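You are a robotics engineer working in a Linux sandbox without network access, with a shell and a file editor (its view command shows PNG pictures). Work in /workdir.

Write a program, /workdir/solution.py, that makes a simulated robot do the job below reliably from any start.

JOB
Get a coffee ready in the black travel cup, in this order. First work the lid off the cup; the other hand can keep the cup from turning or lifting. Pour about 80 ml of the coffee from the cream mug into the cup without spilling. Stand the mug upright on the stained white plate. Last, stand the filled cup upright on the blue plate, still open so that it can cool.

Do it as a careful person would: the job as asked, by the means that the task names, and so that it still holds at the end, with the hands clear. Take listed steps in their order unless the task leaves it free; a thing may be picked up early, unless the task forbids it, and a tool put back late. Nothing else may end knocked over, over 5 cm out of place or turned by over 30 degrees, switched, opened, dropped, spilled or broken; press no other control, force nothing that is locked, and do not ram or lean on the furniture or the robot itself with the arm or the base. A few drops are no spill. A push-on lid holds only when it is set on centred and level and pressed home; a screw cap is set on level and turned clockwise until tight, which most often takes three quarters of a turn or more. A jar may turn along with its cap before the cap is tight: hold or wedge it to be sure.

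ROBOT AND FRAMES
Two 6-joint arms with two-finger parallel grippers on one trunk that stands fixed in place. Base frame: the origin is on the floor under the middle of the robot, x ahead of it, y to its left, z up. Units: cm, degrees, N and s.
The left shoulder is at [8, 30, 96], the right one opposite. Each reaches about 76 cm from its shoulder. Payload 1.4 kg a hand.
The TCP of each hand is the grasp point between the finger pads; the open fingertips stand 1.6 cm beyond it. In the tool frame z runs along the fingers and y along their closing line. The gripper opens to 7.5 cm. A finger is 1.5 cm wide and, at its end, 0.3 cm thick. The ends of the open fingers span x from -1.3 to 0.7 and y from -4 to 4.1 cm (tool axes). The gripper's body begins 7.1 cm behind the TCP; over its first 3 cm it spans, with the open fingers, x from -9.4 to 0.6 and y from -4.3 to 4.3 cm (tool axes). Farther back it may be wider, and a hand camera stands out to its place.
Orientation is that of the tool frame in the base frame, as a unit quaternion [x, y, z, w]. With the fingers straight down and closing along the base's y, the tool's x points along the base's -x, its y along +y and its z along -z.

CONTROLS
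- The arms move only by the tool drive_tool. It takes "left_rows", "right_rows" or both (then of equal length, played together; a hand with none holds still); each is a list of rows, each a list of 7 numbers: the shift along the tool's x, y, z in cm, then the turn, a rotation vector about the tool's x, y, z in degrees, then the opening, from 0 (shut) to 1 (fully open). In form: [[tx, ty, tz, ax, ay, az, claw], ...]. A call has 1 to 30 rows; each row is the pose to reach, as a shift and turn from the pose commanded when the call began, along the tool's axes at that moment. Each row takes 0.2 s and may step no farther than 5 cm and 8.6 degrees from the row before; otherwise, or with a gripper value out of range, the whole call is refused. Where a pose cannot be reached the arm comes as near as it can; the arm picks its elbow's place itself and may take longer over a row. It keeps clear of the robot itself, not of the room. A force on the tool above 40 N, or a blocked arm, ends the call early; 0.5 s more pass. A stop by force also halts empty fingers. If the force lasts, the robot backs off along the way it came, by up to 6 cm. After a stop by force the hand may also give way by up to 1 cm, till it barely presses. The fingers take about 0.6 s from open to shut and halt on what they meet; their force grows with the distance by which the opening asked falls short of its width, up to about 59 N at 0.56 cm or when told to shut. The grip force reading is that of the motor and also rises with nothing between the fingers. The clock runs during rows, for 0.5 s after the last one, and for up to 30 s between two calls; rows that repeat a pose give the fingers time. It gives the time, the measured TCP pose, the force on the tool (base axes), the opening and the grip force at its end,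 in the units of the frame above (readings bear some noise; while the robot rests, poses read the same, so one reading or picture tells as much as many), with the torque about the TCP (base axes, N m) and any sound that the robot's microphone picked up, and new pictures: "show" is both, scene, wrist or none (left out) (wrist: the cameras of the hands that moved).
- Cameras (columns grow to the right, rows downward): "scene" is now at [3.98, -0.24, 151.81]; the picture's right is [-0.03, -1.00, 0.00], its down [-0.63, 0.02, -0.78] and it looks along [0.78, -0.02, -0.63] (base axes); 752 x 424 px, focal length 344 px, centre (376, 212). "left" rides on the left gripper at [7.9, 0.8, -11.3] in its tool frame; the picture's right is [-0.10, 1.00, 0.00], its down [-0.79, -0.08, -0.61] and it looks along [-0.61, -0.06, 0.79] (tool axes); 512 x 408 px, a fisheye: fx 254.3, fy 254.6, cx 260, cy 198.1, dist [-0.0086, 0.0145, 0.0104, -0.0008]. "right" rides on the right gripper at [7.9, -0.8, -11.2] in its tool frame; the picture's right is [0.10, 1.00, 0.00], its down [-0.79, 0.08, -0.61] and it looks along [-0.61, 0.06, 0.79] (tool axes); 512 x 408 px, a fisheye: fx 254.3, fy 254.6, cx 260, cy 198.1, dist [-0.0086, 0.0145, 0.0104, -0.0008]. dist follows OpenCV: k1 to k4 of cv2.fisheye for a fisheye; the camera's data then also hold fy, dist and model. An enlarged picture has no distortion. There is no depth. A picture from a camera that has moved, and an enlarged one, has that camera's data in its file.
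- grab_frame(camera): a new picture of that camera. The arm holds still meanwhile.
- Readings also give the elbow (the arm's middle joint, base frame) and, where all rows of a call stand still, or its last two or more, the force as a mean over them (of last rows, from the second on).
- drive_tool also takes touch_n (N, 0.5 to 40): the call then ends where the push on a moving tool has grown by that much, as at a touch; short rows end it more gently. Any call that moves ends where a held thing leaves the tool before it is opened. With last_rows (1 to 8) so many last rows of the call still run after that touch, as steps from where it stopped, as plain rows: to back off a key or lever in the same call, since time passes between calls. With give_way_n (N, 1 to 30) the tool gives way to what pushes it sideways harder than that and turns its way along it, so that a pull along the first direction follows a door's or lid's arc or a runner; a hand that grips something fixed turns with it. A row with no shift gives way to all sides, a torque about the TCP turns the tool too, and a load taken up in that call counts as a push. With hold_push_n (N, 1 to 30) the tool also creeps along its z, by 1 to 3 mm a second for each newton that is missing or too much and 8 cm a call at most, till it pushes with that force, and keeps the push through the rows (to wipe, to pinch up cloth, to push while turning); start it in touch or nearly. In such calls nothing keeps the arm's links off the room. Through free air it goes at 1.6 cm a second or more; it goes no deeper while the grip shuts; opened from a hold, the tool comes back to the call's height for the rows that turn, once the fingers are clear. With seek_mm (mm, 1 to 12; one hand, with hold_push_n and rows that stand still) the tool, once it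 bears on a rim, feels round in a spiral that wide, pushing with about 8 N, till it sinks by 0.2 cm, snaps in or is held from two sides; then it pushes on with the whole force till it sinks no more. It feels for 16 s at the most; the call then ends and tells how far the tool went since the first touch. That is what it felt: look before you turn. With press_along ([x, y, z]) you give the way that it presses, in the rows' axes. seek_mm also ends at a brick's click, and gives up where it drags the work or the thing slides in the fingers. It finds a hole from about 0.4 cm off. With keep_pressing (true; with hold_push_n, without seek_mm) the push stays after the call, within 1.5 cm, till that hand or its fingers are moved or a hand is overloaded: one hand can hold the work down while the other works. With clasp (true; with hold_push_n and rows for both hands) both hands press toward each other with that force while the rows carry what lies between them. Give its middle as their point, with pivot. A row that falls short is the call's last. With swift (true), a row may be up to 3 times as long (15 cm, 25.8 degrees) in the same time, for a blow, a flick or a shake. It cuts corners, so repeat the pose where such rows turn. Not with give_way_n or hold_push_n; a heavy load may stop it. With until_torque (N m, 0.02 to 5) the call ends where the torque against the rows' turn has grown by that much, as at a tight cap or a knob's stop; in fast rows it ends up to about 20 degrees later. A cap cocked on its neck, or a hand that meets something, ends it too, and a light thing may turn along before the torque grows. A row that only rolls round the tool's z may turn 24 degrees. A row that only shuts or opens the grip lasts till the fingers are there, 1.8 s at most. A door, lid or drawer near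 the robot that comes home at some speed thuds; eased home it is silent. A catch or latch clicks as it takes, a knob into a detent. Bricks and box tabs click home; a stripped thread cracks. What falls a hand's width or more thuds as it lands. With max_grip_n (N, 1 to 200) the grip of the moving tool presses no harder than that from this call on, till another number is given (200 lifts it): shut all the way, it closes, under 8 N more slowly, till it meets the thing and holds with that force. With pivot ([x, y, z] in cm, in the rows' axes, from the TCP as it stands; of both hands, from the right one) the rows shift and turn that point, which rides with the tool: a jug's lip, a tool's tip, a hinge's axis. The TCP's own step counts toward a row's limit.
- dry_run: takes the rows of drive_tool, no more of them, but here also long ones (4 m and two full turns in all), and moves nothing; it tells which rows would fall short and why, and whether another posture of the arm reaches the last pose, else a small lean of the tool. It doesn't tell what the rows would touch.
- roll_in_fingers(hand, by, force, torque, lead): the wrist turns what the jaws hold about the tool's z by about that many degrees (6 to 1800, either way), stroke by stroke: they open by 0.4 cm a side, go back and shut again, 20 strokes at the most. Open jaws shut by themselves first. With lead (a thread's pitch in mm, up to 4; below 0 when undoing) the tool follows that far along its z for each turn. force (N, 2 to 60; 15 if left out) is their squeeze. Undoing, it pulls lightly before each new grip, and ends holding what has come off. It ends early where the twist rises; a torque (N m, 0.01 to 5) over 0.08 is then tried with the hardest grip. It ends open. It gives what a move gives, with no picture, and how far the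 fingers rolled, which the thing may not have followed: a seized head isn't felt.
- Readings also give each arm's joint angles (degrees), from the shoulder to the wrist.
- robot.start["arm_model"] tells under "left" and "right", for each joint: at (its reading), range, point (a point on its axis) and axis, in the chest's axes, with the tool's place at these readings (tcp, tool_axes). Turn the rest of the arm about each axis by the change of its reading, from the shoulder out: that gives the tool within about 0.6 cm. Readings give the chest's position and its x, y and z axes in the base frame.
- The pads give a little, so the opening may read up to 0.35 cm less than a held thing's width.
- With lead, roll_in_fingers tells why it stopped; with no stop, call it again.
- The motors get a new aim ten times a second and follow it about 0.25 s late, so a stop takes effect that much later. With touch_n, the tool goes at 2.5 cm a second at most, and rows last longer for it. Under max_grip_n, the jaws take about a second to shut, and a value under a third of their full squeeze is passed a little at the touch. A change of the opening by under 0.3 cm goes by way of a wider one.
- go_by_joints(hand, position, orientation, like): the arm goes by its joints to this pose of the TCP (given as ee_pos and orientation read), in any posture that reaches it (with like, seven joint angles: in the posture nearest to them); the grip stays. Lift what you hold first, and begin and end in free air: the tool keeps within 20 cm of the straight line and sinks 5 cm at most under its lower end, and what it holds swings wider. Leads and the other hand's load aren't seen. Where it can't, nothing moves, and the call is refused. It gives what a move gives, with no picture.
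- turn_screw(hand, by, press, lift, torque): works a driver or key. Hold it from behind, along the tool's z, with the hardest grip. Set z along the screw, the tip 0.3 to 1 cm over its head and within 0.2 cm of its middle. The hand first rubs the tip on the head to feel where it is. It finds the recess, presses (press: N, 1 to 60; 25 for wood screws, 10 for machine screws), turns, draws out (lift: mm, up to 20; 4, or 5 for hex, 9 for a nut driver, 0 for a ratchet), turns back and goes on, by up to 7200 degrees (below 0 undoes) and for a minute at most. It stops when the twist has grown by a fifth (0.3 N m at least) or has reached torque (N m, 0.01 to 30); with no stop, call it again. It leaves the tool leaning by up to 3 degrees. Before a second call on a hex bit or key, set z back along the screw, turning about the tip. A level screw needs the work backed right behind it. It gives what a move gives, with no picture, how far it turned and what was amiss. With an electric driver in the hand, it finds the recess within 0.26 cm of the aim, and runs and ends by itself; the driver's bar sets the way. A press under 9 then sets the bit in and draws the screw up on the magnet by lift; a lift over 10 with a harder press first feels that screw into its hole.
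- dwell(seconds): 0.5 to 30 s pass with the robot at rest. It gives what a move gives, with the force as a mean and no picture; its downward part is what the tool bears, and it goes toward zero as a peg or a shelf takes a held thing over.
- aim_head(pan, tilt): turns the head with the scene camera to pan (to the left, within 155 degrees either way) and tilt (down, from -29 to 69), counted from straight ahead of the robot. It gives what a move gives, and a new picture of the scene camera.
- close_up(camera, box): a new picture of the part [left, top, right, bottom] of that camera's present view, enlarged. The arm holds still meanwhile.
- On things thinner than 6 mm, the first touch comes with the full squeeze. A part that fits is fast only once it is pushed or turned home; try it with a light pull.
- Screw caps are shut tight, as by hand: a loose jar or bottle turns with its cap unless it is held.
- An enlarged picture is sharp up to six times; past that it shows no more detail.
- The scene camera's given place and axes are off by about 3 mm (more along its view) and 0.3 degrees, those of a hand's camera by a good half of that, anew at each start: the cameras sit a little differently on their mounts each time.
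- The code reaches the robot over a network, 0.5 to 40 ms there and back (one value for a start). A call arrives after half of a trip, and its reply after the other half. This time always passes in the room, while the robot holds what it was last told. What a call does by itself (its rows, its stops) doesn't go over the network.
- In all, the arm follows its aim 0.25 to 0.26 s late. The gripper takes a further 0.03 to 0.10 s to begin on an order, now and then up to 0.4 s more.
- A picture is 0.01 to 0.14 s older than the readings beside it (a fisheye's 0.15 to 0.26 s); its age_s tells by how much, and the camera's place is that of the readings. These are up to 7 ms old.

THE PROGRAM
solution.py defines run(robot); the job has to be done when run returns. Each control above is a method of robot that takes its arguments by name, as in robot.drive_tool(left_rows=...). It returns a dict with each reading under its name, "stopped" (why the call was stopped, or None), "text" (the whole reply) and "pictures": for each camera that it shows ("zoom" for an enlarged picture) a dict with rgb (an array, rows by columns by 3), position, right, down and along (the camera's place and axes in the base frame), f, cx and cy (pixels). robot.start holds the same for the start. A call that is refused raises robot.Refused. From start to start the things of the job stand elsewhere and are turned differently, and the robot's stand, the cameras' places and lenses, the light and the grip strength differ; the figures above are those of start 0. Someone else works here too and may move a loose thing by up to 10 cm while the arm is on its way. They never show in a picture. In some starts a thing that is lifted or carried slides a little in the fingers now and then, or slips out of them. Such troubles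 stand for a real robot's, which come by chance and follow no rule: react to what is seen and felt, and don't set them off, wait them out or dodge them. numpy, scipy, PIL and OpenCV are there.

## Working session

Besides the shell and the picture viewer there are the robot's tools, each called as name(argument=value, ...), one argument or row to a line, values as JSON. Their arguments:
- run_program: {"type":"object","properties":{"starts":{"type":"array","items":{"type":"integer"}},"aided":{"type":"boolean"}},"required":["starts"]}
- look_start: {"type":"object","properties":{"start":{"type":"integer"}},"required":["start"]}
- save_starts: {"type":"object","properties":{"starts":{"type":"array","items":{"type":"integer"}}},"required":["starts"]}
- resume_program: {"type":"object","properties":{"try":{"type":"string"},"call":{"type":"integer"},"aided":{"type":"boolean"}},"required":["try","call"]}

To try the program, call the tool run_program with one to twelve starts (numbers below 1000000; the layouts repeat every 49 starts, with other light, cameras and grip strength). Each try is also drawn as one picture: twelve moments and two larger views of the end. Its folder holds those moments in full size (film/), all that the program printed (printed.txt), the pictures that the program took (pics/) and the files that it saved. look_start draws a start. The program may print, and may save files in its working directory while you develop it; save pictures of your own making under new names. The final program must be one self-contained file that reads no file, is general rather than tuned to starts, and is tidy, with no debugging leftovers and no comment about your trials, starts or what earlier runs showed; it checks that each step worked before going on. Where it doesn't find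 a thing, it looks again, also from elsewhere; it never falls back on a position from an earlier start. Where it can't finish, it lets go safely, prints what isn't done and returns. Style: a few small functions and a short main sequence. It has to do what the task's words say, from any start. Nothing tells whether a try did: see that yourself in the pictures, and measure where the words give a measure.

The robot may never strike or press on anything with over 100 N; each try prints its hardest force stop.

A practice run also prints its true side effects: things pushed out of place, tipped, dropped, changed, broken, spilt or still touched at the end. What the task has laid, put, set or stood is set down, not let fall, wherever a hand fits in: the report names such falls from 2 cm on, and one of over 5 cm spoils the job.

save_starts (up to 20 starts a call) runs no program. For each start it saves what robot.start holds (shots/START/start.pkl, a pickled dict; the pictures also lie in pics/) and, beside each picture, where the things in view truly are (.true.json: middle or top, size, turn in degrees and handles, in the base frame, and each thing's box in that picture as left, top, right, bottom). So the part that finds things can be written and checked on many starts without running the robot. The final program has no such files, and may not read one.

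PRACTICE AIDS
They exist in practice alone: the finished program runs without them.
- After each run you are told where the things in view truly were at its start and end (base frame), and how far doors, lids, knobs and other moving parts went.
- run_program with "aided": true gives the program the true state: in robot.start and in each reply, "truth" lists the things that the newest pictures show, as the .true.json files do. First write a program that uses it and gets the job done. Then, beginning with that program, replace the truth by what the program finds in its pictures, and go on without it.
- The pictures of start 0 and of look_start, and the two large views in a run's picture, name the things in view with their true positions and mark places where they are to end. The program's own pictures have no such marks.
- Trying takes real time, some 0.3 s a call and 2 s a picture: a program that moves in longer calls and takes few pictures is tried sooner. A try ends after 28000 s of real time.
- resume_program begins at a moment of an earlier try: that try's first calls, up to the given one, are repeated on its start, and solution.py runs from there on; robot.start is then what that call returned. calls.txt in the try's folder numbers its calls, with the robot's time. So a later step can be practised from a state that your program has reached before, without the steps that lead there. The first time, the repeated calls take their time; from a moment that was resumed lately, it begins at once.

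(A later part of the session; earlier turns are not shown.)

View /workdir/pics/grid0.png

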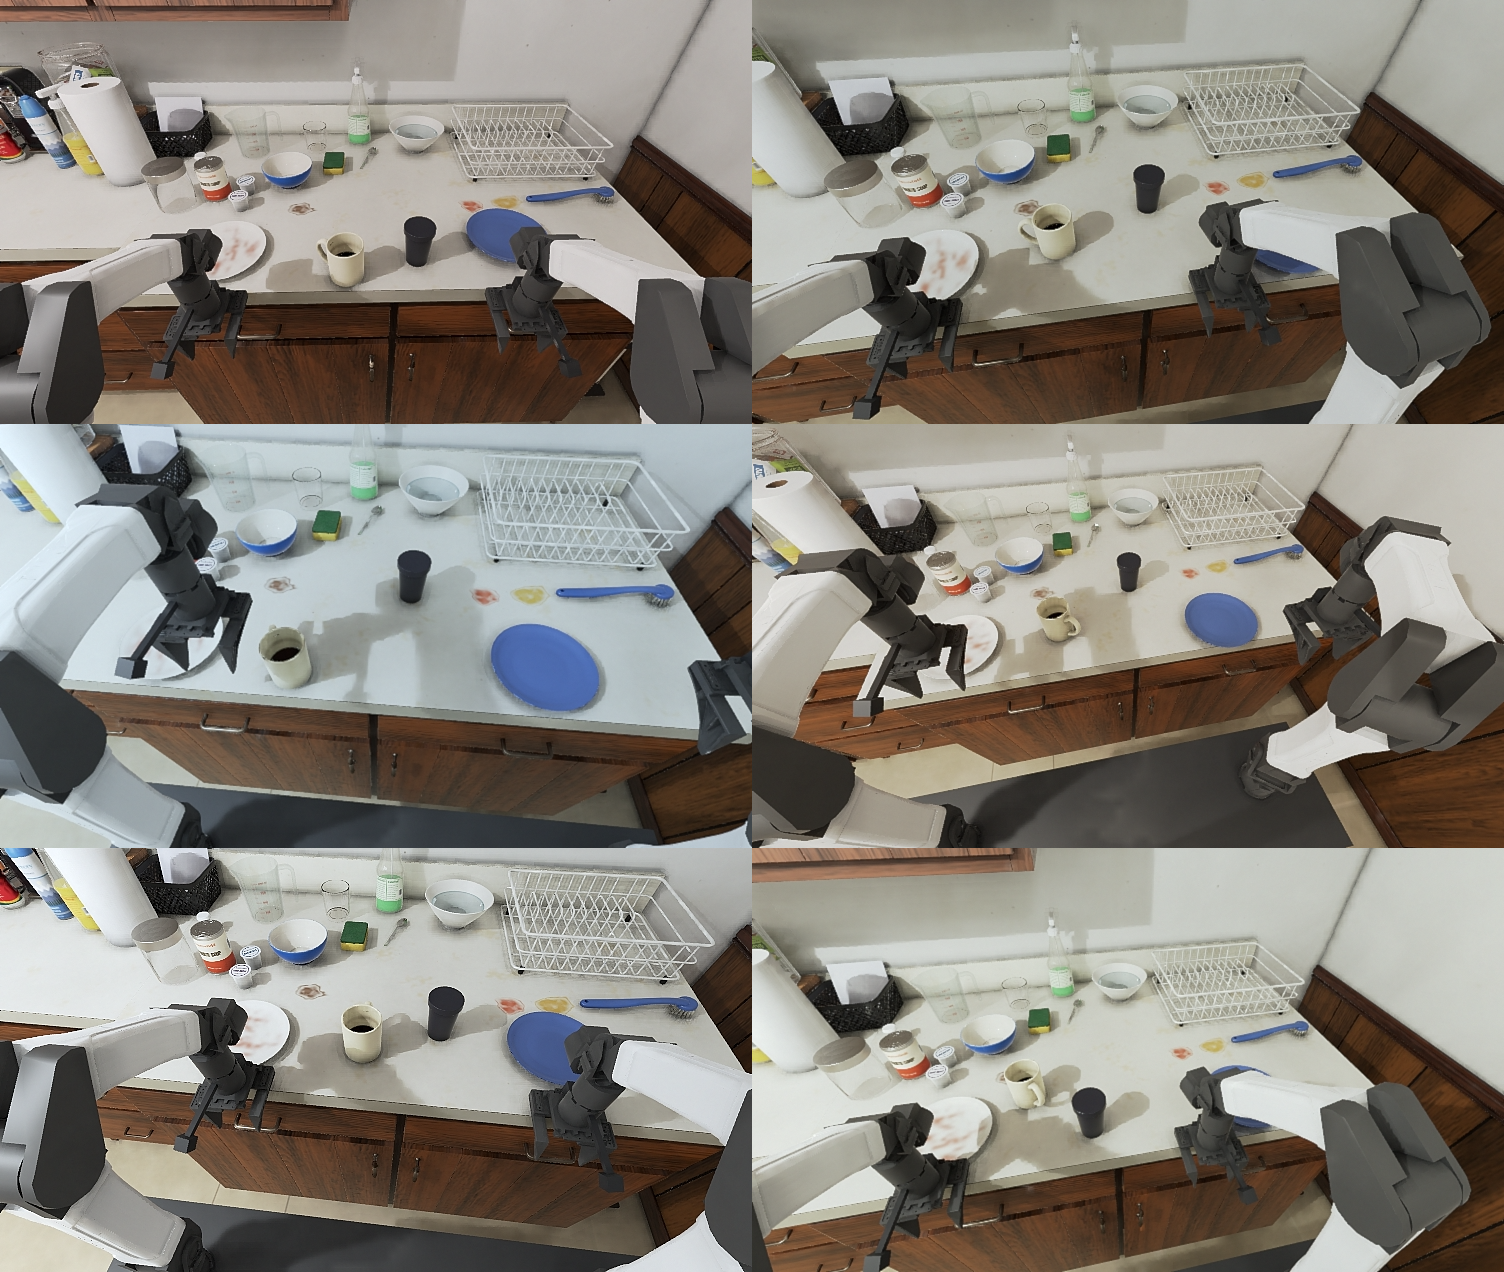

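View /workdir/pics/grid6.png

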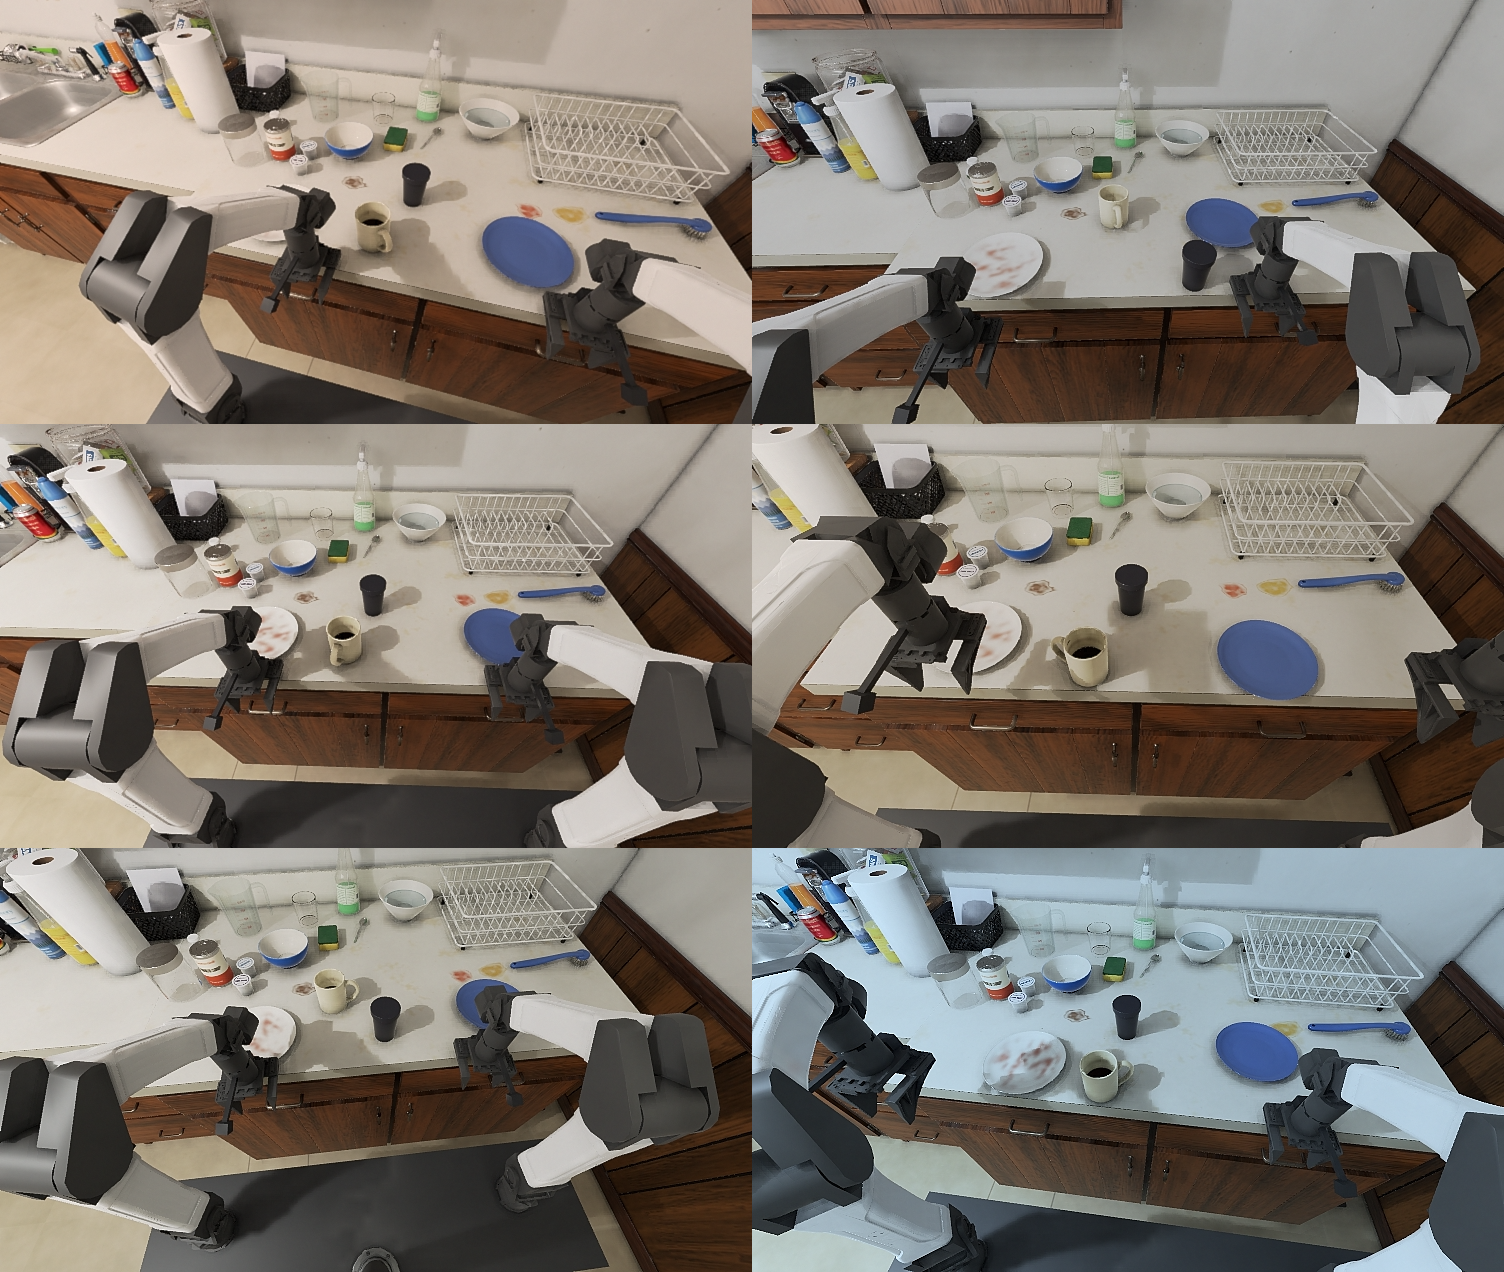

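```bash
mkdir -p /workdir/dev && cd /workdir && cat > dev/base.py <<'EOF'
import pickle
import numpy as np
import cv2
from scipy.spatial.transform import Rotation as Rot
from scipy.optimize import least_squares

UP = np.array([0.0, 0.0, 1.0])
FREE = [0, 1, 3, 4, 5, 6]

def unit(v):
    v = np.asarray(v, float)
    return v / np.linalg.norm(v, axis=-1, keepdims=True)

def turn(axis, deg):
    x, y, z = axis
    k = np.array([[0, -z, y], [z, 0, -x], [-y, x, 0]]) / np.sqrt(x * x + y * y + z * z)
    a = np.radians(deg)
    return np.eye(3) + np.sin(a) * k + (1 - np.cos(a)) * k @ k

def hand_axes(heading, dip, roll=0.0):
    level = np.array([[0, 0, 1], [0, 1, 0], [-1, 0, 0]], float)
    return turn(UP, heading) @ turn([0, 1, 0], dip) @ level @ turn(UP, roll)

class Chain:
    def __init__(self, model, chest):
        self.at = np.array(model['at'])[FREE]
        self.lo, self.hi = np.array(model['range'])[FREE].T
        self.point = np.array(model['point'])[FREE] + chest
        self.axis = unit(np.array(model['axis'])[FREE])
        self.tcp = np.array(model['tcp']) + chest
        self.axes = Rot.from_matrix(np.array(model['tool_axes']).T).as_matrix()
    def forward(self, q):
        R, t, points, axes = np.eye(3), np.zeros(3), [], []
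        for a, p, d in zip(self.axis, self.point, q - self.at):
            points.append(R @ p + t)
            axes.append(R @ a)
            R = R @ turn(a, d)
            t = points[-1] - R @ p
        return R @ self.tcp + t, R @ self.axes, np.array(points), np.array(axes)
    def solve(self, p, R, q):
        q = np.array(q, float)
        for _ in range(40):
            p0, R0, pts, ax = self.forward(q)
            e = np.r_[p - p0, 20 * cv2.Rodrigues(R @ R0.T)[0].ravel()]
            if np.abs(e).max() < 0.03:
                return q
            J = np.vstack([np.cross(ax, p0 - pts).T, 20 * ax.T])
            d = np.degrees(np.linalg.solve(J.T @ J + 0.5 * np.eye(6), J.T @ e))
            q = np.clip(q + d * min(1, 25 / np.abs(d).max()), self.lo, self.hi)
        return None

class Arm:
    def __init__(self, rig, side):
        self.rig, self.side, self.claw = rig, side, 1.0
        self.chain = Chain(rig.robot.start['arm_model'][side], np.array(rig.last['chest position'])) if 'arm_model' in rig.robot.start else None
    def read(self, k): return self.rig.last[f'{self.side}_{k}']
    @property
    def p(self): return np.array(self.read('ee_pos'))
    @property
    def R(self): return Rot.from_quat(self.read('orientation')).as_matrix()
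    @property
    def q(self): return np.array(self.read('joint angles'))[FREE]
    def rows(self, rows, **kw):
        return self.rig.call('drive_tool', **{self.side + '_rows': [[float(x) for x in r] for r in rows]}, **kw)
    def move(self, p, R=None, step=2.5, dstep=7.0, **kw):
        R = self.R if R is None else R
        d = self.R.T @ (np.asarray(p, float) - self.p)
        w = Rot.from_matrix(self.R.T @ R).as_rotvec(degrees=True)
        n = int(min(30, max(2, np.ceil(max(np.linalg.norm(d) / step, np.linalg.norm(w) / dstep)))))
        return self.rows([[*(d * k / n), *(w * k / n), self.claw] for k in range(1, n + 1)], **kw)
    def grip(self, claw, n=3, **kw):
        self.claw = claw
        return self.rows([[0] * 6 + [claw]] * n, **kw)
    def show(self, tag=''):
        print(tag, self.side, 'p', self.p, 'q', self.q, 'F', self.read('force'), 'M', self.read('moment'), 'w', self.read('gripper_width'), self.read('grasp_force'), 'stop', self.rig.last['stopped'])

class Rig:
    def __init__(self, robot):
        self.robot, self.last, self.log = robot, dict(robot.start), []
        self.left, self.right = Arm(self, 'left'), Arm(self, 'right')
    def call(self, name, **kw):
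        r = getattr(self.robot, name)(**kw)
        self.last.update(r)
        return r
    def snap(self, tag, camera, box=None):
        r = self.call('grab_frame', camera=camera) if box is None else self.call('close_up', camera=camera, box=[int(b) for b in box])
        pic = dict(list(r['pictures'].values())[0])
        pic['state'] = {k: v for k, v in self.last.items() if k not in ('pictures',)}
        pickle.dump(pic, open(f'{tag}.pkl', 'wb'))
        cv2.imwrite(f'{tag}.png', pic['rgb'][:, :, ::-1])
        return pic

def project(pic, P):
    d = np.asarray(P, float) - pic['position']
    x, y, z = d @ pic['right'], d @ pic['down'], d @ pic['along']
    if pic.get('model') == 'fisheye':
        r = np.hypot(x, y) + 1e-9
        t = np.arctan2(r, z)
        k = pic['dist']
        s = t * (1 + k[0] * t**2 + k[1] * t**4 + k[2] * t**6 + k[3] * t**8) / r
    else:
        s = 1 / z
    return np.stack([pic['cx'] + pic['f'] * x * s, pic['cy'] + pic.get('fy', pic['f']) * y * s], -1)
EOF
cat > dev/e1.py <<'EOF'
def run(robot):
    np.set_printoptions(precision=2, suppress=True)
    g = Rig(robot)
    print(robot.start.get('truth'))
    sc = robot.start['pictures']['scene']
    cup = np.array([61.1, -11.5, 96.4]); mug = np.array([57.5, 6.4, 96.1])
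    def zoom(tag, P, half=36):
        u, v = project(sc, P)
        return g.snap(tag, 'scene', [u - half, v - half, u + half, v + half])
    p = zoom('cup', cup); print({k: (v if k != 'rgb' else v.shape) for k, v in p.items() if k != 'state'}); print(g.last['text'])
    zoom('mug', mug)
    for a in (g.left, g.right):
        a.move(a.p + [-3, 0, 22]); a.show('up')
    print(g.last['text'])
    g.right.move([48, -16, 102], hand_axes(20, 30)); g.right.show()
    g.snap('r1', 'right')
    g.snap('r1z', 'right', [140, 140, 400, 400])
    g.left.move([46, 13, 104], hand_axes(-25, 45)); g.left.show()
    g.snap('l1', 'left')
    g.snap('s1', 'scene')
    zoom('g1', [45, -16, 104], 70)
    g.right.move([42, -8, 118], hand_axes(90, 30, 0)); g.right.show()
    g.snap('s2', 'scene')
    zoom('g2', [42, -14, 120], 110)
    g.right.move([42, -8, 118], hand_axes(90, 0, 50)); g.right.show()
    zoom('g3', [42, -14, 120], 110)
    g.right.move([42, -8, 118], hand_axes(90, 0, -40)); g.right.show()
    zoom('g4', [42, -14, 120], 110)
    print(g.last.get('truth'))
EOF
cat dev/base.py dev/e1.py > solution.py
```

```text
(no output)
```

run_program(
  starts=[0],
  aided=true,
)

```text
start 0: the program ran to its end; ended at 16 s after 18 calls; force stops 0; side effects: none; picture: runs/002_start0/film.png
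truly, at the start (base frame, cm): travel cup middle [61.1, -11.5, 96.4], turned 45.0 degrees; mug middle [57.5, 6.4, 96.1], turned 62.0 degrees; side plate middle [63.7, 34.6, 92.4], turned 0.0 degrees; side plate middle [67.6, -34.8, 92.4], turned -78.0 degrees; travel cup lid middle [61.1, -11.5, 101.0], turned 45.0 degrees; utensil drawer middle [72.6, 26.5, 75.9], slid to 0.0 (shut 0.0, open 38.0); coffee drawer middle [72.6, -38.5, 75.9], slid to 0.0 (shut 0.0, open 38.0); coffee pod middle [81.5, 35.5, 93.6], turned -90.0 degrees
truly, at the end (base frame, cm): travel cup middle [61.1, -11.5, 96.4], turned 45.0 degrees; mug middle [57.5, 6.4, 96.1], turned 62.0 degrees; side plate middle [63.7, 34.6, 92.4], turned 0.0 degrees; side plate middle [67.6, -34.8, 92.4], turned -78.0 degrees; travel cup lid middle [61.1, -11.5, 101.0], turned 45.0 degrees; utensil drawer middle [72.6, 26.5, 75.9], slid to 0.0 (shut 0.0, open 38.0); coffee pod middle [81.5, 35.5, 93.6], turned -90.0 degrees
truly, parts that move: utensil drawer slides from 0 (shut) to 380 (open) mm: 0 at the start, 0 to 0 on the way, 0 at the end; coffee drawer slides from 0 (shut) to 380 (open) mm: 0 at the start, 0 to 0 on the way, 0 at the end
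 [-0.1, 0.1, -1.4]
left_moment: [-0.01, -0.02, 0.0]
left_gripper_width: 7.5
left_grasp_force: 0.1
left_joint angles: [-0.3, 21.8, 0.0, 71.7, 87.5, 90.4, -0.2]
left_elbow: [17.83, 30.17, 120.34]
right_ee_pos: [37.99, -29.89, 100.97]
right_orientation: [-0.001, 1.0, 0.004, -0.01]
right_force: [5.1, 0.5, 1.0]
right_moment: [0.02, 0.0, -0.02]
right_gripper_width: 7.49
right_grasp_force: 0.0
right_joint angles: [0.0, 22.4, 0.0, 71.1, 87.7, 89.5, -0.1]
right_elbow: [17.9, -29.75, 120.35]
right hand out of reach, approached as far as the arm can: row 6 (row 6: joint 4 at its end (1 is at the shoulder); short by 1.8 cm and 0.0 degrees)
right joints allow a turn about the tool's z of: [120.0, -120.0]
chest position: [-0.01, -0.01, 95.99]
chest axes: [[1.0, 0.0, 0.0], [0.0, 1.0, 0.0], [0.0, 0.0, 1.0]]
head pan, tilt: [-1.6, 38.8]
 right p [ 47.97 -16.03 102.64] q [ 17.7  -3.1 116.3   6.1  88.   -0.9] F [5.8, 2.1, 2.1] M [-0.03, 0.05, -0.02] w 7.49 0.0 stop None
 left p [ 46.09  13.02 104.45] q [22.4  5.3 93.4 36.1 88.1 -1.5] F [2.0, -0.2, -0.8] M [-0.07, 0.02, -0.03] w 7.5 0.0 stop None
 right p [ 41.89  -8.43 117.21] q [ 15.2  26.3  37.1  88.3  35.6 -56.4] F [3.8, -1.0, 4.2] M [-0.07, 0.06, -0.03] w 7.49 0.1 stop None
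 right p [ 42.43  -7.49 117.73] q [  8.4  12.7  94.8 -20.4   7.9  52.6] F [4.0, 1.9, 0.6] M [-0.01, 0.0, -0.05] w 7.49 0.0 stop None
 right p [ 41.86  -8.32 118.26] q [  8.6  -2.3 107.7 -15.5   8.1 -39.7] F [4.2, 0.7, 1.8] M [-0.01, 0.13, 0.05] w 7.49 0.1 stop None
[{'name': 'travel cup', 'centre': [61.1, -11.5, 96.4], 'size': [6.6, 6.4, 10.0], 'yaw': 45.0, 'tilt': 0, 'foot_top_z': [91.4, 101.4]}, {'name': 'mug', 'centre': [57.5, 6.4, 96.1], 'size': [11.6, 7.8, 9.5], 'yaw': 62.0, 'tilt': 0, 'foot_top_z': [91.4, 100.9], 'handles': [[60.0, 11.1, 96.9]]}, {'name': 'side plate', 'centre': [63.7, 34.6, 92.4], 'size': [20.0, 19.7, 2.0], 'yaw': 0.0, 'tilt': 0, 'foot_top_z': [91.4, 93.4]}, {'name': 'side plate', 'centre': [67.6, -34.8, 92.4], 'size': [20.0, 19.7, 2.0], 'yaw': -78.0, 'tilt': 0, 'foot_top_z': [91.4, 93.4]}, {'name': 'travel cup lid', 'centre': [61.1, -11.5, 101.0], 'size': [7.2, 7.2, 1.4], 'yaw': 45.0, 'tilt': 0, 'foot_top_z': [100.3, 101.7]}, {'name': 'utensil drawer', 'centre': [72.6, 26.5, 75.9], 'handles': [[49.8, 26.5, 77.6]], 'moves': 'slides', 'axis': [-1.0, 0.0, 0.0], 'now': 0.0, 'shut_open': [0.0, 38.0]}, {'name': 'coffee pod', 'centre': [81.5, 35.5, 93.6], 'size': [5.1, 5.1, 4.5], 'yaw': -90.0, 'tilt': 0, 'foot_top_z': [91.4, 95.9]}]
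```

```bash
cd /workdir/runs/002_start0 && ls . pics film && head -c 3500 printed.txt | tail -c 2300; cat calls.txt | cut -c1-200; cat > /workdir/dev/mont.py <<'EOF'
import sys,cv2,numpy as np
out,h,cols=sys.argv[1],int(sys.argv[2]),int(sys.argv[3])
ims=[]
for f in sys.argv[4:]:
    g=1
    if ':' in f: f,g=f.split(':'); g=float(g)
    im=cv2.imread(f)
    if g!=1: im=(255*(im/255.)**g).astype(np.uint8)
    ims.append(cv2.resize(im,(int(im.shape[1]*h/im.shape[0]),h),interpolation=cv2.INTER_AREA if h<im.shape[0] else cv2.INTER_CUBIC))
rows=[np.hstack(ims[i:i+cols]) for i in range(0,len(ims),cols)]
W=max(r.shape[1] for r in rows)
cv2.imwrite(out,np.vstack([np.pad(r,((0,0),(0,W-r.shape[1]),(0,0))) for r in rows]))
EOF
python3 /workdir/dev/mont.py /workdir/pics/m.png 480 3 cup.png:0.5 mug.png r1z.png:0.5 g2.png:0.6 g3.png:0.6 g4.png:0.6; python3 /workdir/dev/mont.py /workdir/pics/m2.png 424 2 r1.png l1.png s1.png s2.png
```

```text
.:
calls.txt
cup.pkl
cup.png
film
film.png
g1.pkl
g1.png
g2.pkl
g2.png
g3.pkl
g3.png
g4.pkl
g4.png
l1.pkl
l1.png
mug.pkl
mug.png
pics
printed.txt
r1.pkl
r1.png
r1z.pkl
r1z.png
s1.pkl
s1.png
s2.pkl
s2.png
solution.py

film:
00_0s.png
01_0s.png
02_6s.png
03_6s.png
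04_8s.png
05_8s.png
06_11s.png
07_11s.png
08_16s.png
09_16s.png
10_16s.png
11_16s.png

pics:
000_left.json
000_left.png
000_right.json
000_right.png
000_scene.json
000_scene.png
001_zoom.json
001_zoom.png
002_zoom.json
002_zoom.png
007_right.json
007_right.png
008_zoom.json
008_zoom.png
010_left.json
010_left.png
011_scene.json
011_scene.png
012_zoom.json
012_zoom.png
014_scene.json
014_scene.png
015_zoom.json
015_zoom.png
017_zoom.json
017_zoom.png
020_zoom.json
020_zoom.png
  3.98,  -0.24, 151.81]), 'right': array([-0.03, -1.  ,  0.  ]), 'down': array([-0.63,  0.02, -0.78]), 'along': array([ 0.78, -0.02, -0.63]), 'f': 2028.2, 'cx': 128.7, 'cy': 29.4, 'age_s': 0.04, 'rgb': (424, 752, 3)}
5.89 times; it has an f, cx and cy of its own
up left p [ 37.81  30.31 101.03] q [-0.3 21.9 71.7 87.5 90.4 -0.2] F [0.3, 0.4, -1.0] M [-0.01, -0.06, 0.0] w 7.5 0.1 stop None
up right p [ 37.99 -29.89 100.97] q [ 0.  22.4 71.1 87.7 89.5 -0.1] F [5.1, 0.5, 1.0] M [0.02, 0.0, -0.02] w 7.49 0.0 stop None
t: 3.5
left_ee_pos: [37.82, 30.31, 101.04]
left_orientation: [-0.001, 1.0, 0.003, -0.009]
left_force: [-0.1, 0.1, -1.4]
left_moment: [-0.01, -0.02, 0.0]
left_gripper_width: 7.5
left_grasp_force: 0.1
left_joint angles: [-0.3, 21.8, 0.0, 71.7, 87.5, 90.4, -0.2]
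left_elbow: [17.83, 30.17, 120.34]
right_ee_pos: [37.99, -29.89, 100.97]
right_orientation: [-0.001, 1.0, 0.004, -0.01]
right_force: [5.1, 0.5, 1.0]
right_moment: [0.02, 0.0, -0.02]
right_gripper_width: 7.49
right_grasp_force: 0.0
right_joint angles: [0.0, 22.4, 0.0, 71.1, 87.7, 89.5, -0.1]
right_elbow: [17.9, -29.75, 120.35]
right hand out of reach, approached as far as the arm can: row 6 (row 6: joint 4 at its end (1 is at the shoulder); short by 1.8 cm and 0.0 degrees)
right joints allow a turn about the tool's z of: [120.0, -120.0]
chest position: [-0.01, -0.01, 95.99]
chest axes: [[1.0, 0.0, 0.0], [0.0, 1.0, 0.0], [0.0, 0.0, 1.0]]
head pan, tilt: [-1.6, 38.8]
 right p [ 47.97 -16.03 102.64] q [ 17.7  -3.1 116.3   6.1  88.   -0.9] F [5.8, 2.1, 2.1] M [-0.03, 0.05, -0.02] w 7.49 0.0 stop None
 left p [ 46.09  13.02 104.45] q [22.4  5.3 93.4 36.1 88.1 -1.5] F [2.0, -0.2, -0.8] M [-0.07, 0.02, -0.03] w 7.5 0.0 stop None
 right p [ 41.89  -8.43 117.21] q [ 15.2  26.3  37.1  88.3  35.6 -56.4] F [3.8, -1.0, 4.2] M [-0.07, 0.06, -0.03] w 7.49 0.1 stop None
 right p [ 42.43  -7.49 117.73] q [  8.4  12.7  94.8 -20.4   7.9  52.6] F [4.0, 1.9, 0.6] M [-0.01, 0.0, -0.05] w 7.49 0.0 stop None
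 right p [ 41.86  -8.32 118.26] q [  8.6  -2.3 107.7 -15.5   8.1 -39.7] F [4.2, 0.7, 1.8] M [-0.01, 0.13, 0.05] w 7.49 0.1 stop None
[{'name': 'travel cup', 'centre': [61.1, -11.5, 96.4], 'size': [6.6, 6.4, 10.0], 'yaw': 45.0, 'tilt': 0, 'foot_top_z': [91.4, 101.4]}, {'name': 'mug', 'centre': [57.5, 6.4, 96.1], 'size1 0.0 s close_up
2 0.1 s close_up
3 1.8 s drive_tool
4 3.5 s drive_tool
5 6.0 s drive_tool
6 6.0 s grab_frame
7 6.0 s close_up
8 8.2 s drive_tool
9 8.2 s grab_frame
10 8.2 s grab_frame
11 8.2 s close_up
12 10.8 s drive_tool
13 10.8 s grab_frame
14 10.8 s close_up
15 13.2 s drive_tool
16 13.2 s close_up
17 16.3 s drive_tool
18 16.3 s close_up
```

View /workdir/pics/m.png

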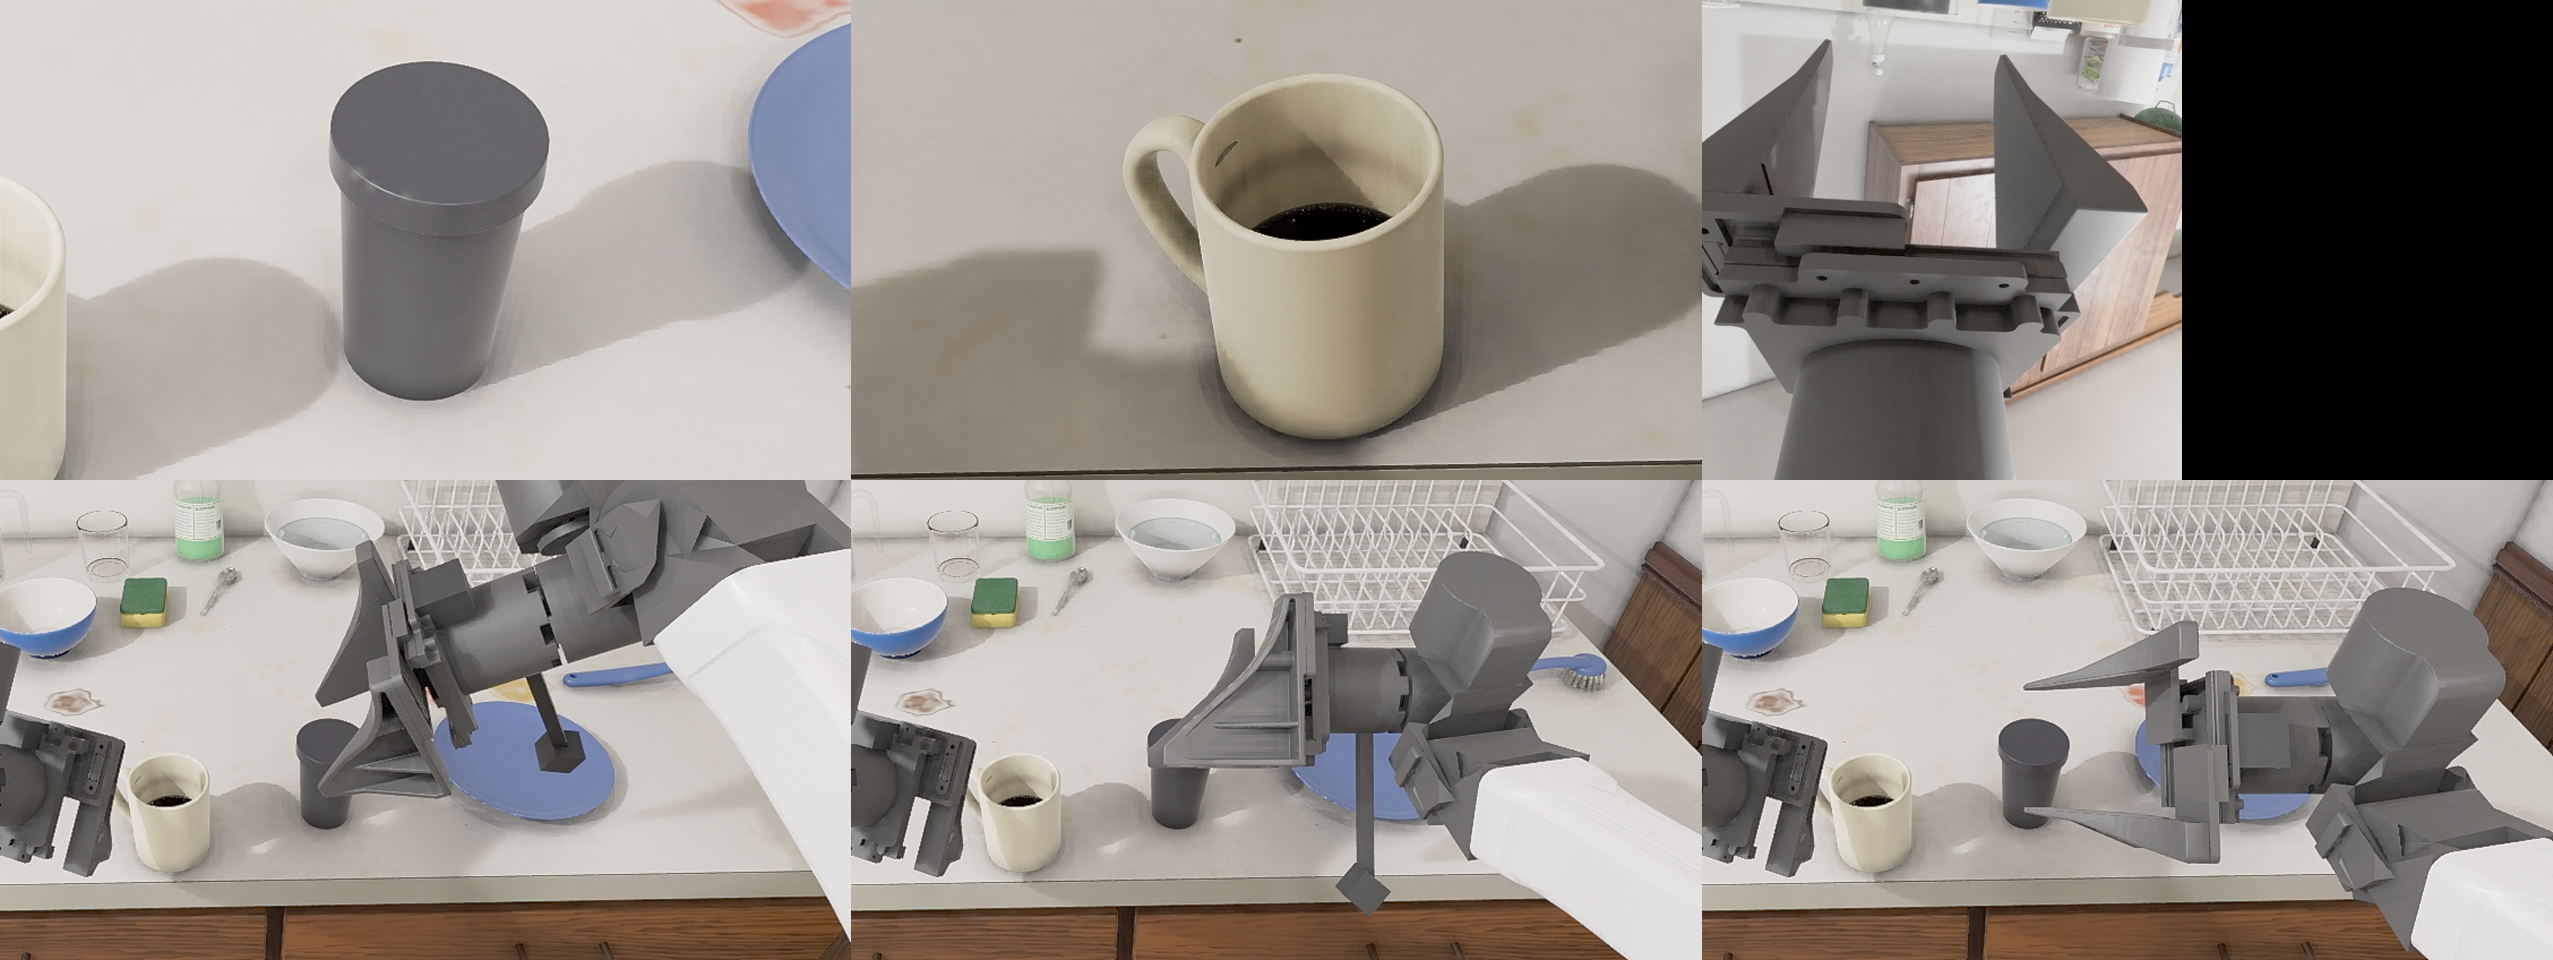

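View /workdir/pics/m2.png

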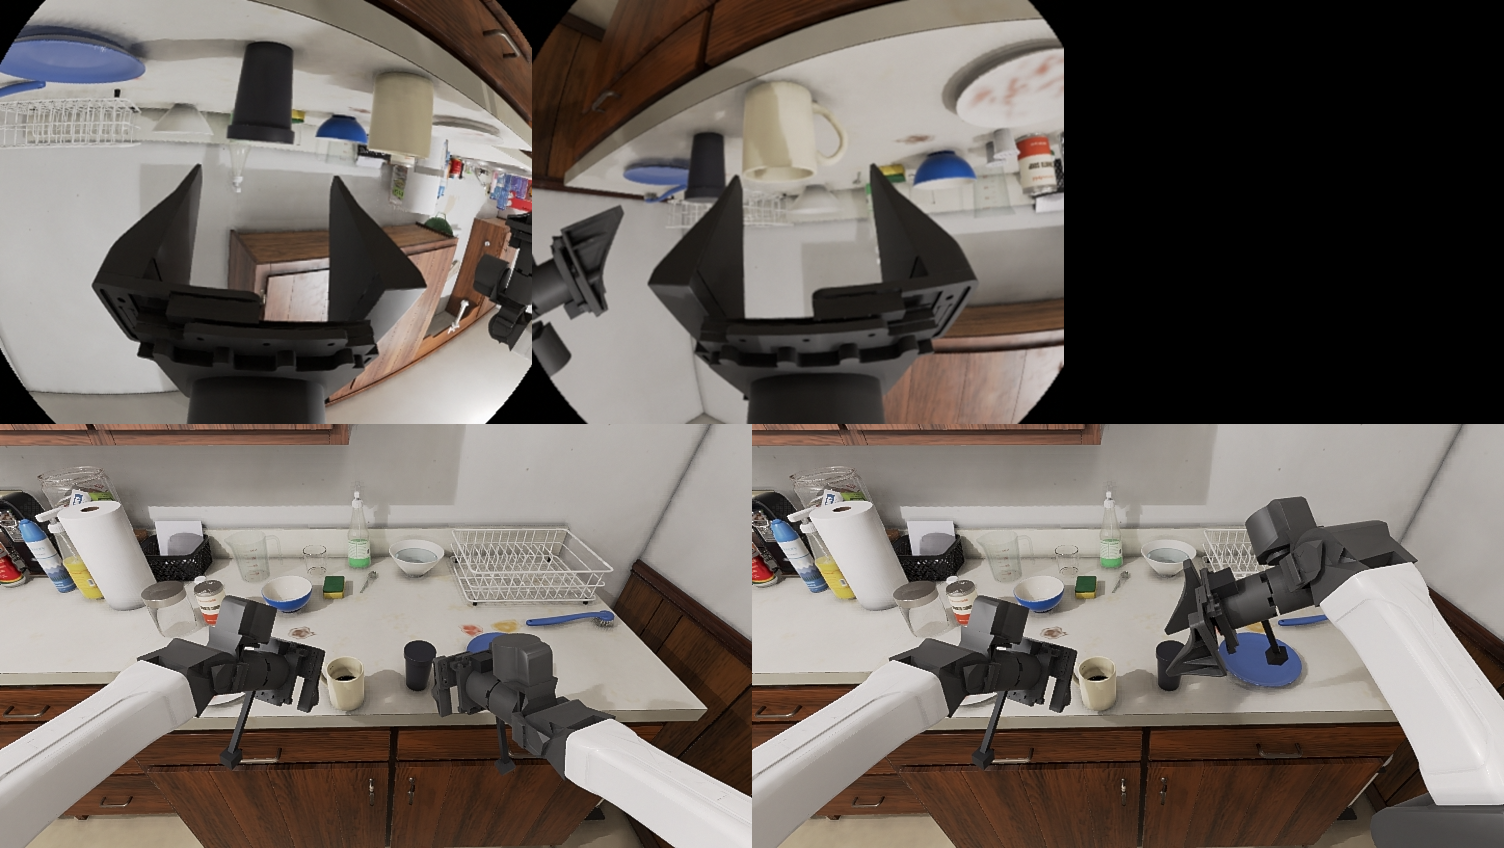

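```bash
cd /workdir && cat > dev/a1.py <<'EOF'
exec(open('/workdir/dev/base.py').read())
np.set_printoptions(precision=2,suppress=True)
D='runs/002_start0/'
def circ(c,r,n=60):
    a=np.linspace(0,2*np.pi,n); return np.array(c)+r*np.c_[np.cos(a),np.sin(a),0*a]
outs=[]
for t in ['g3','g4','r1','l1']:
    p=pickle.load(open(D+t+'.pkl','rb')); s=p['state']; side='left' if t[0]=='l' else 'right'
    im=(255*(p['rgb'][:,:,::-1]/255.)**0.6).astype(np.uint8); im=cv2.resize(im,None,fx=2,fy=2,interpolation=cv2.INTER_CUBIC)
    P=np.array(s[side+'_ee_pos']);R=Rot.from_quat(s[side+'_orientation']).as_matrix()
    def line(X,col): cv2.polylines(im,[np.int32(project(p,X)*2*16)],False,col,1,cv2.LINE_AA,4)
    if t[0]=='g':
        for y in (4,) if t=='g3' else ():
            for x in range(-10,11,2): line(P+np.array([[x,y,-14],[x,y,2]])@R.T,(0,255,0) if x else (0,0,255))
            for z in range(-14,3,2): line(P+np.array([[-10,y,z],[10,y,z]])@R.T,(0,255,0) if z else (0,0,255))
        if t=='g4':
            for y in range(-8,9,2): line(P+np.array([[0,y,-14],[0,y,2]])@R.T,(0,255,0) if y else (0,0,255))
            for z in range(-14,3,2): line(P+np.array([[0,-8,z],[0,8,z]])@R.T,(0,255,0) if z else (0,0,255))
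        cv2.circle(im,tuple(np.int32(project(p,P+R@[7.9,-.8,-11.2])*2).tolist()),4,(255,0,255),-1)
        im=im[:,380:1300]
    else:
        for c,r in (([61.1,-11.5,101.7],3.6),([61.1,-11.5,91.4],2.5),([57.5,6.4,100.9],3.9),([57.5,6.4,91.4],3.9),([63.7,34.6,93.4],10),([67.6,-34.8,93.4],10)): line(circ(c,r),(0,0,255))
        for y in (-3.75,3.75): line(P+np.array([[.7,y,-7],[.7,y,-3],[.7,y,1.6],[-1.3,y,1.6]])@R.T,(0,255,0))
        im=im[:600,50:970]
    outs.append(im)
cv2.imwrite('pics/m.png',np.vstack([np.hstack(outs[:2]),np.hstack(outs[2:])]))
s=pickle.load(open('shots/0/start.pkl','rb'))
ch=Chain(s['arm_model']['left'],np.array(s['chest position']))
for z in (96,100,108):
  o=[]
  for r in range(25,76,5):
    ok=[d for d in range(-10,120,5) if ch.solve(np.array([6+r,30,z]),hand_axes(0,d),ch.at) is not None]
    o.append((r,(min(ok),max(ok)) if ok else None))
  print(z,o)
EOF
python3 dev/a1.py
```

```text
96 [(25, (10, 105)), (30, (10, 100)), (35, (0, 95)), (40, (0, 90)), (45, (-5, 80)), (50, (-5, 70)), (55, (-10, 60)), (60, (-10, 50)), (65, (-10, 40)), (70, (-10, 25)), (75, (-10, 10))]
100 [(25, (5, 95)), (30, (0, 95)), (35, (-10, 90)), (40, (-10, 80)), (45, (-10, 75)), (50, (-10, 65)), (55, (-10, 55)), (60, (-10, 45)), (65, (-10, 35)), (70, (-10, 25)), (75, (-10, 10))]
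108 [(25, (-10, 75)), (30, (-10, 75)), (35, (-10, 75)), (40, (-10, 70)), (45, (-10, 65)), (50, (-10, 55)), (55, (-10, 45)), (60, (-10, 35)), (65, (-10, 25)), (70, (-10, 15)), (75, (-10, 0))]
```

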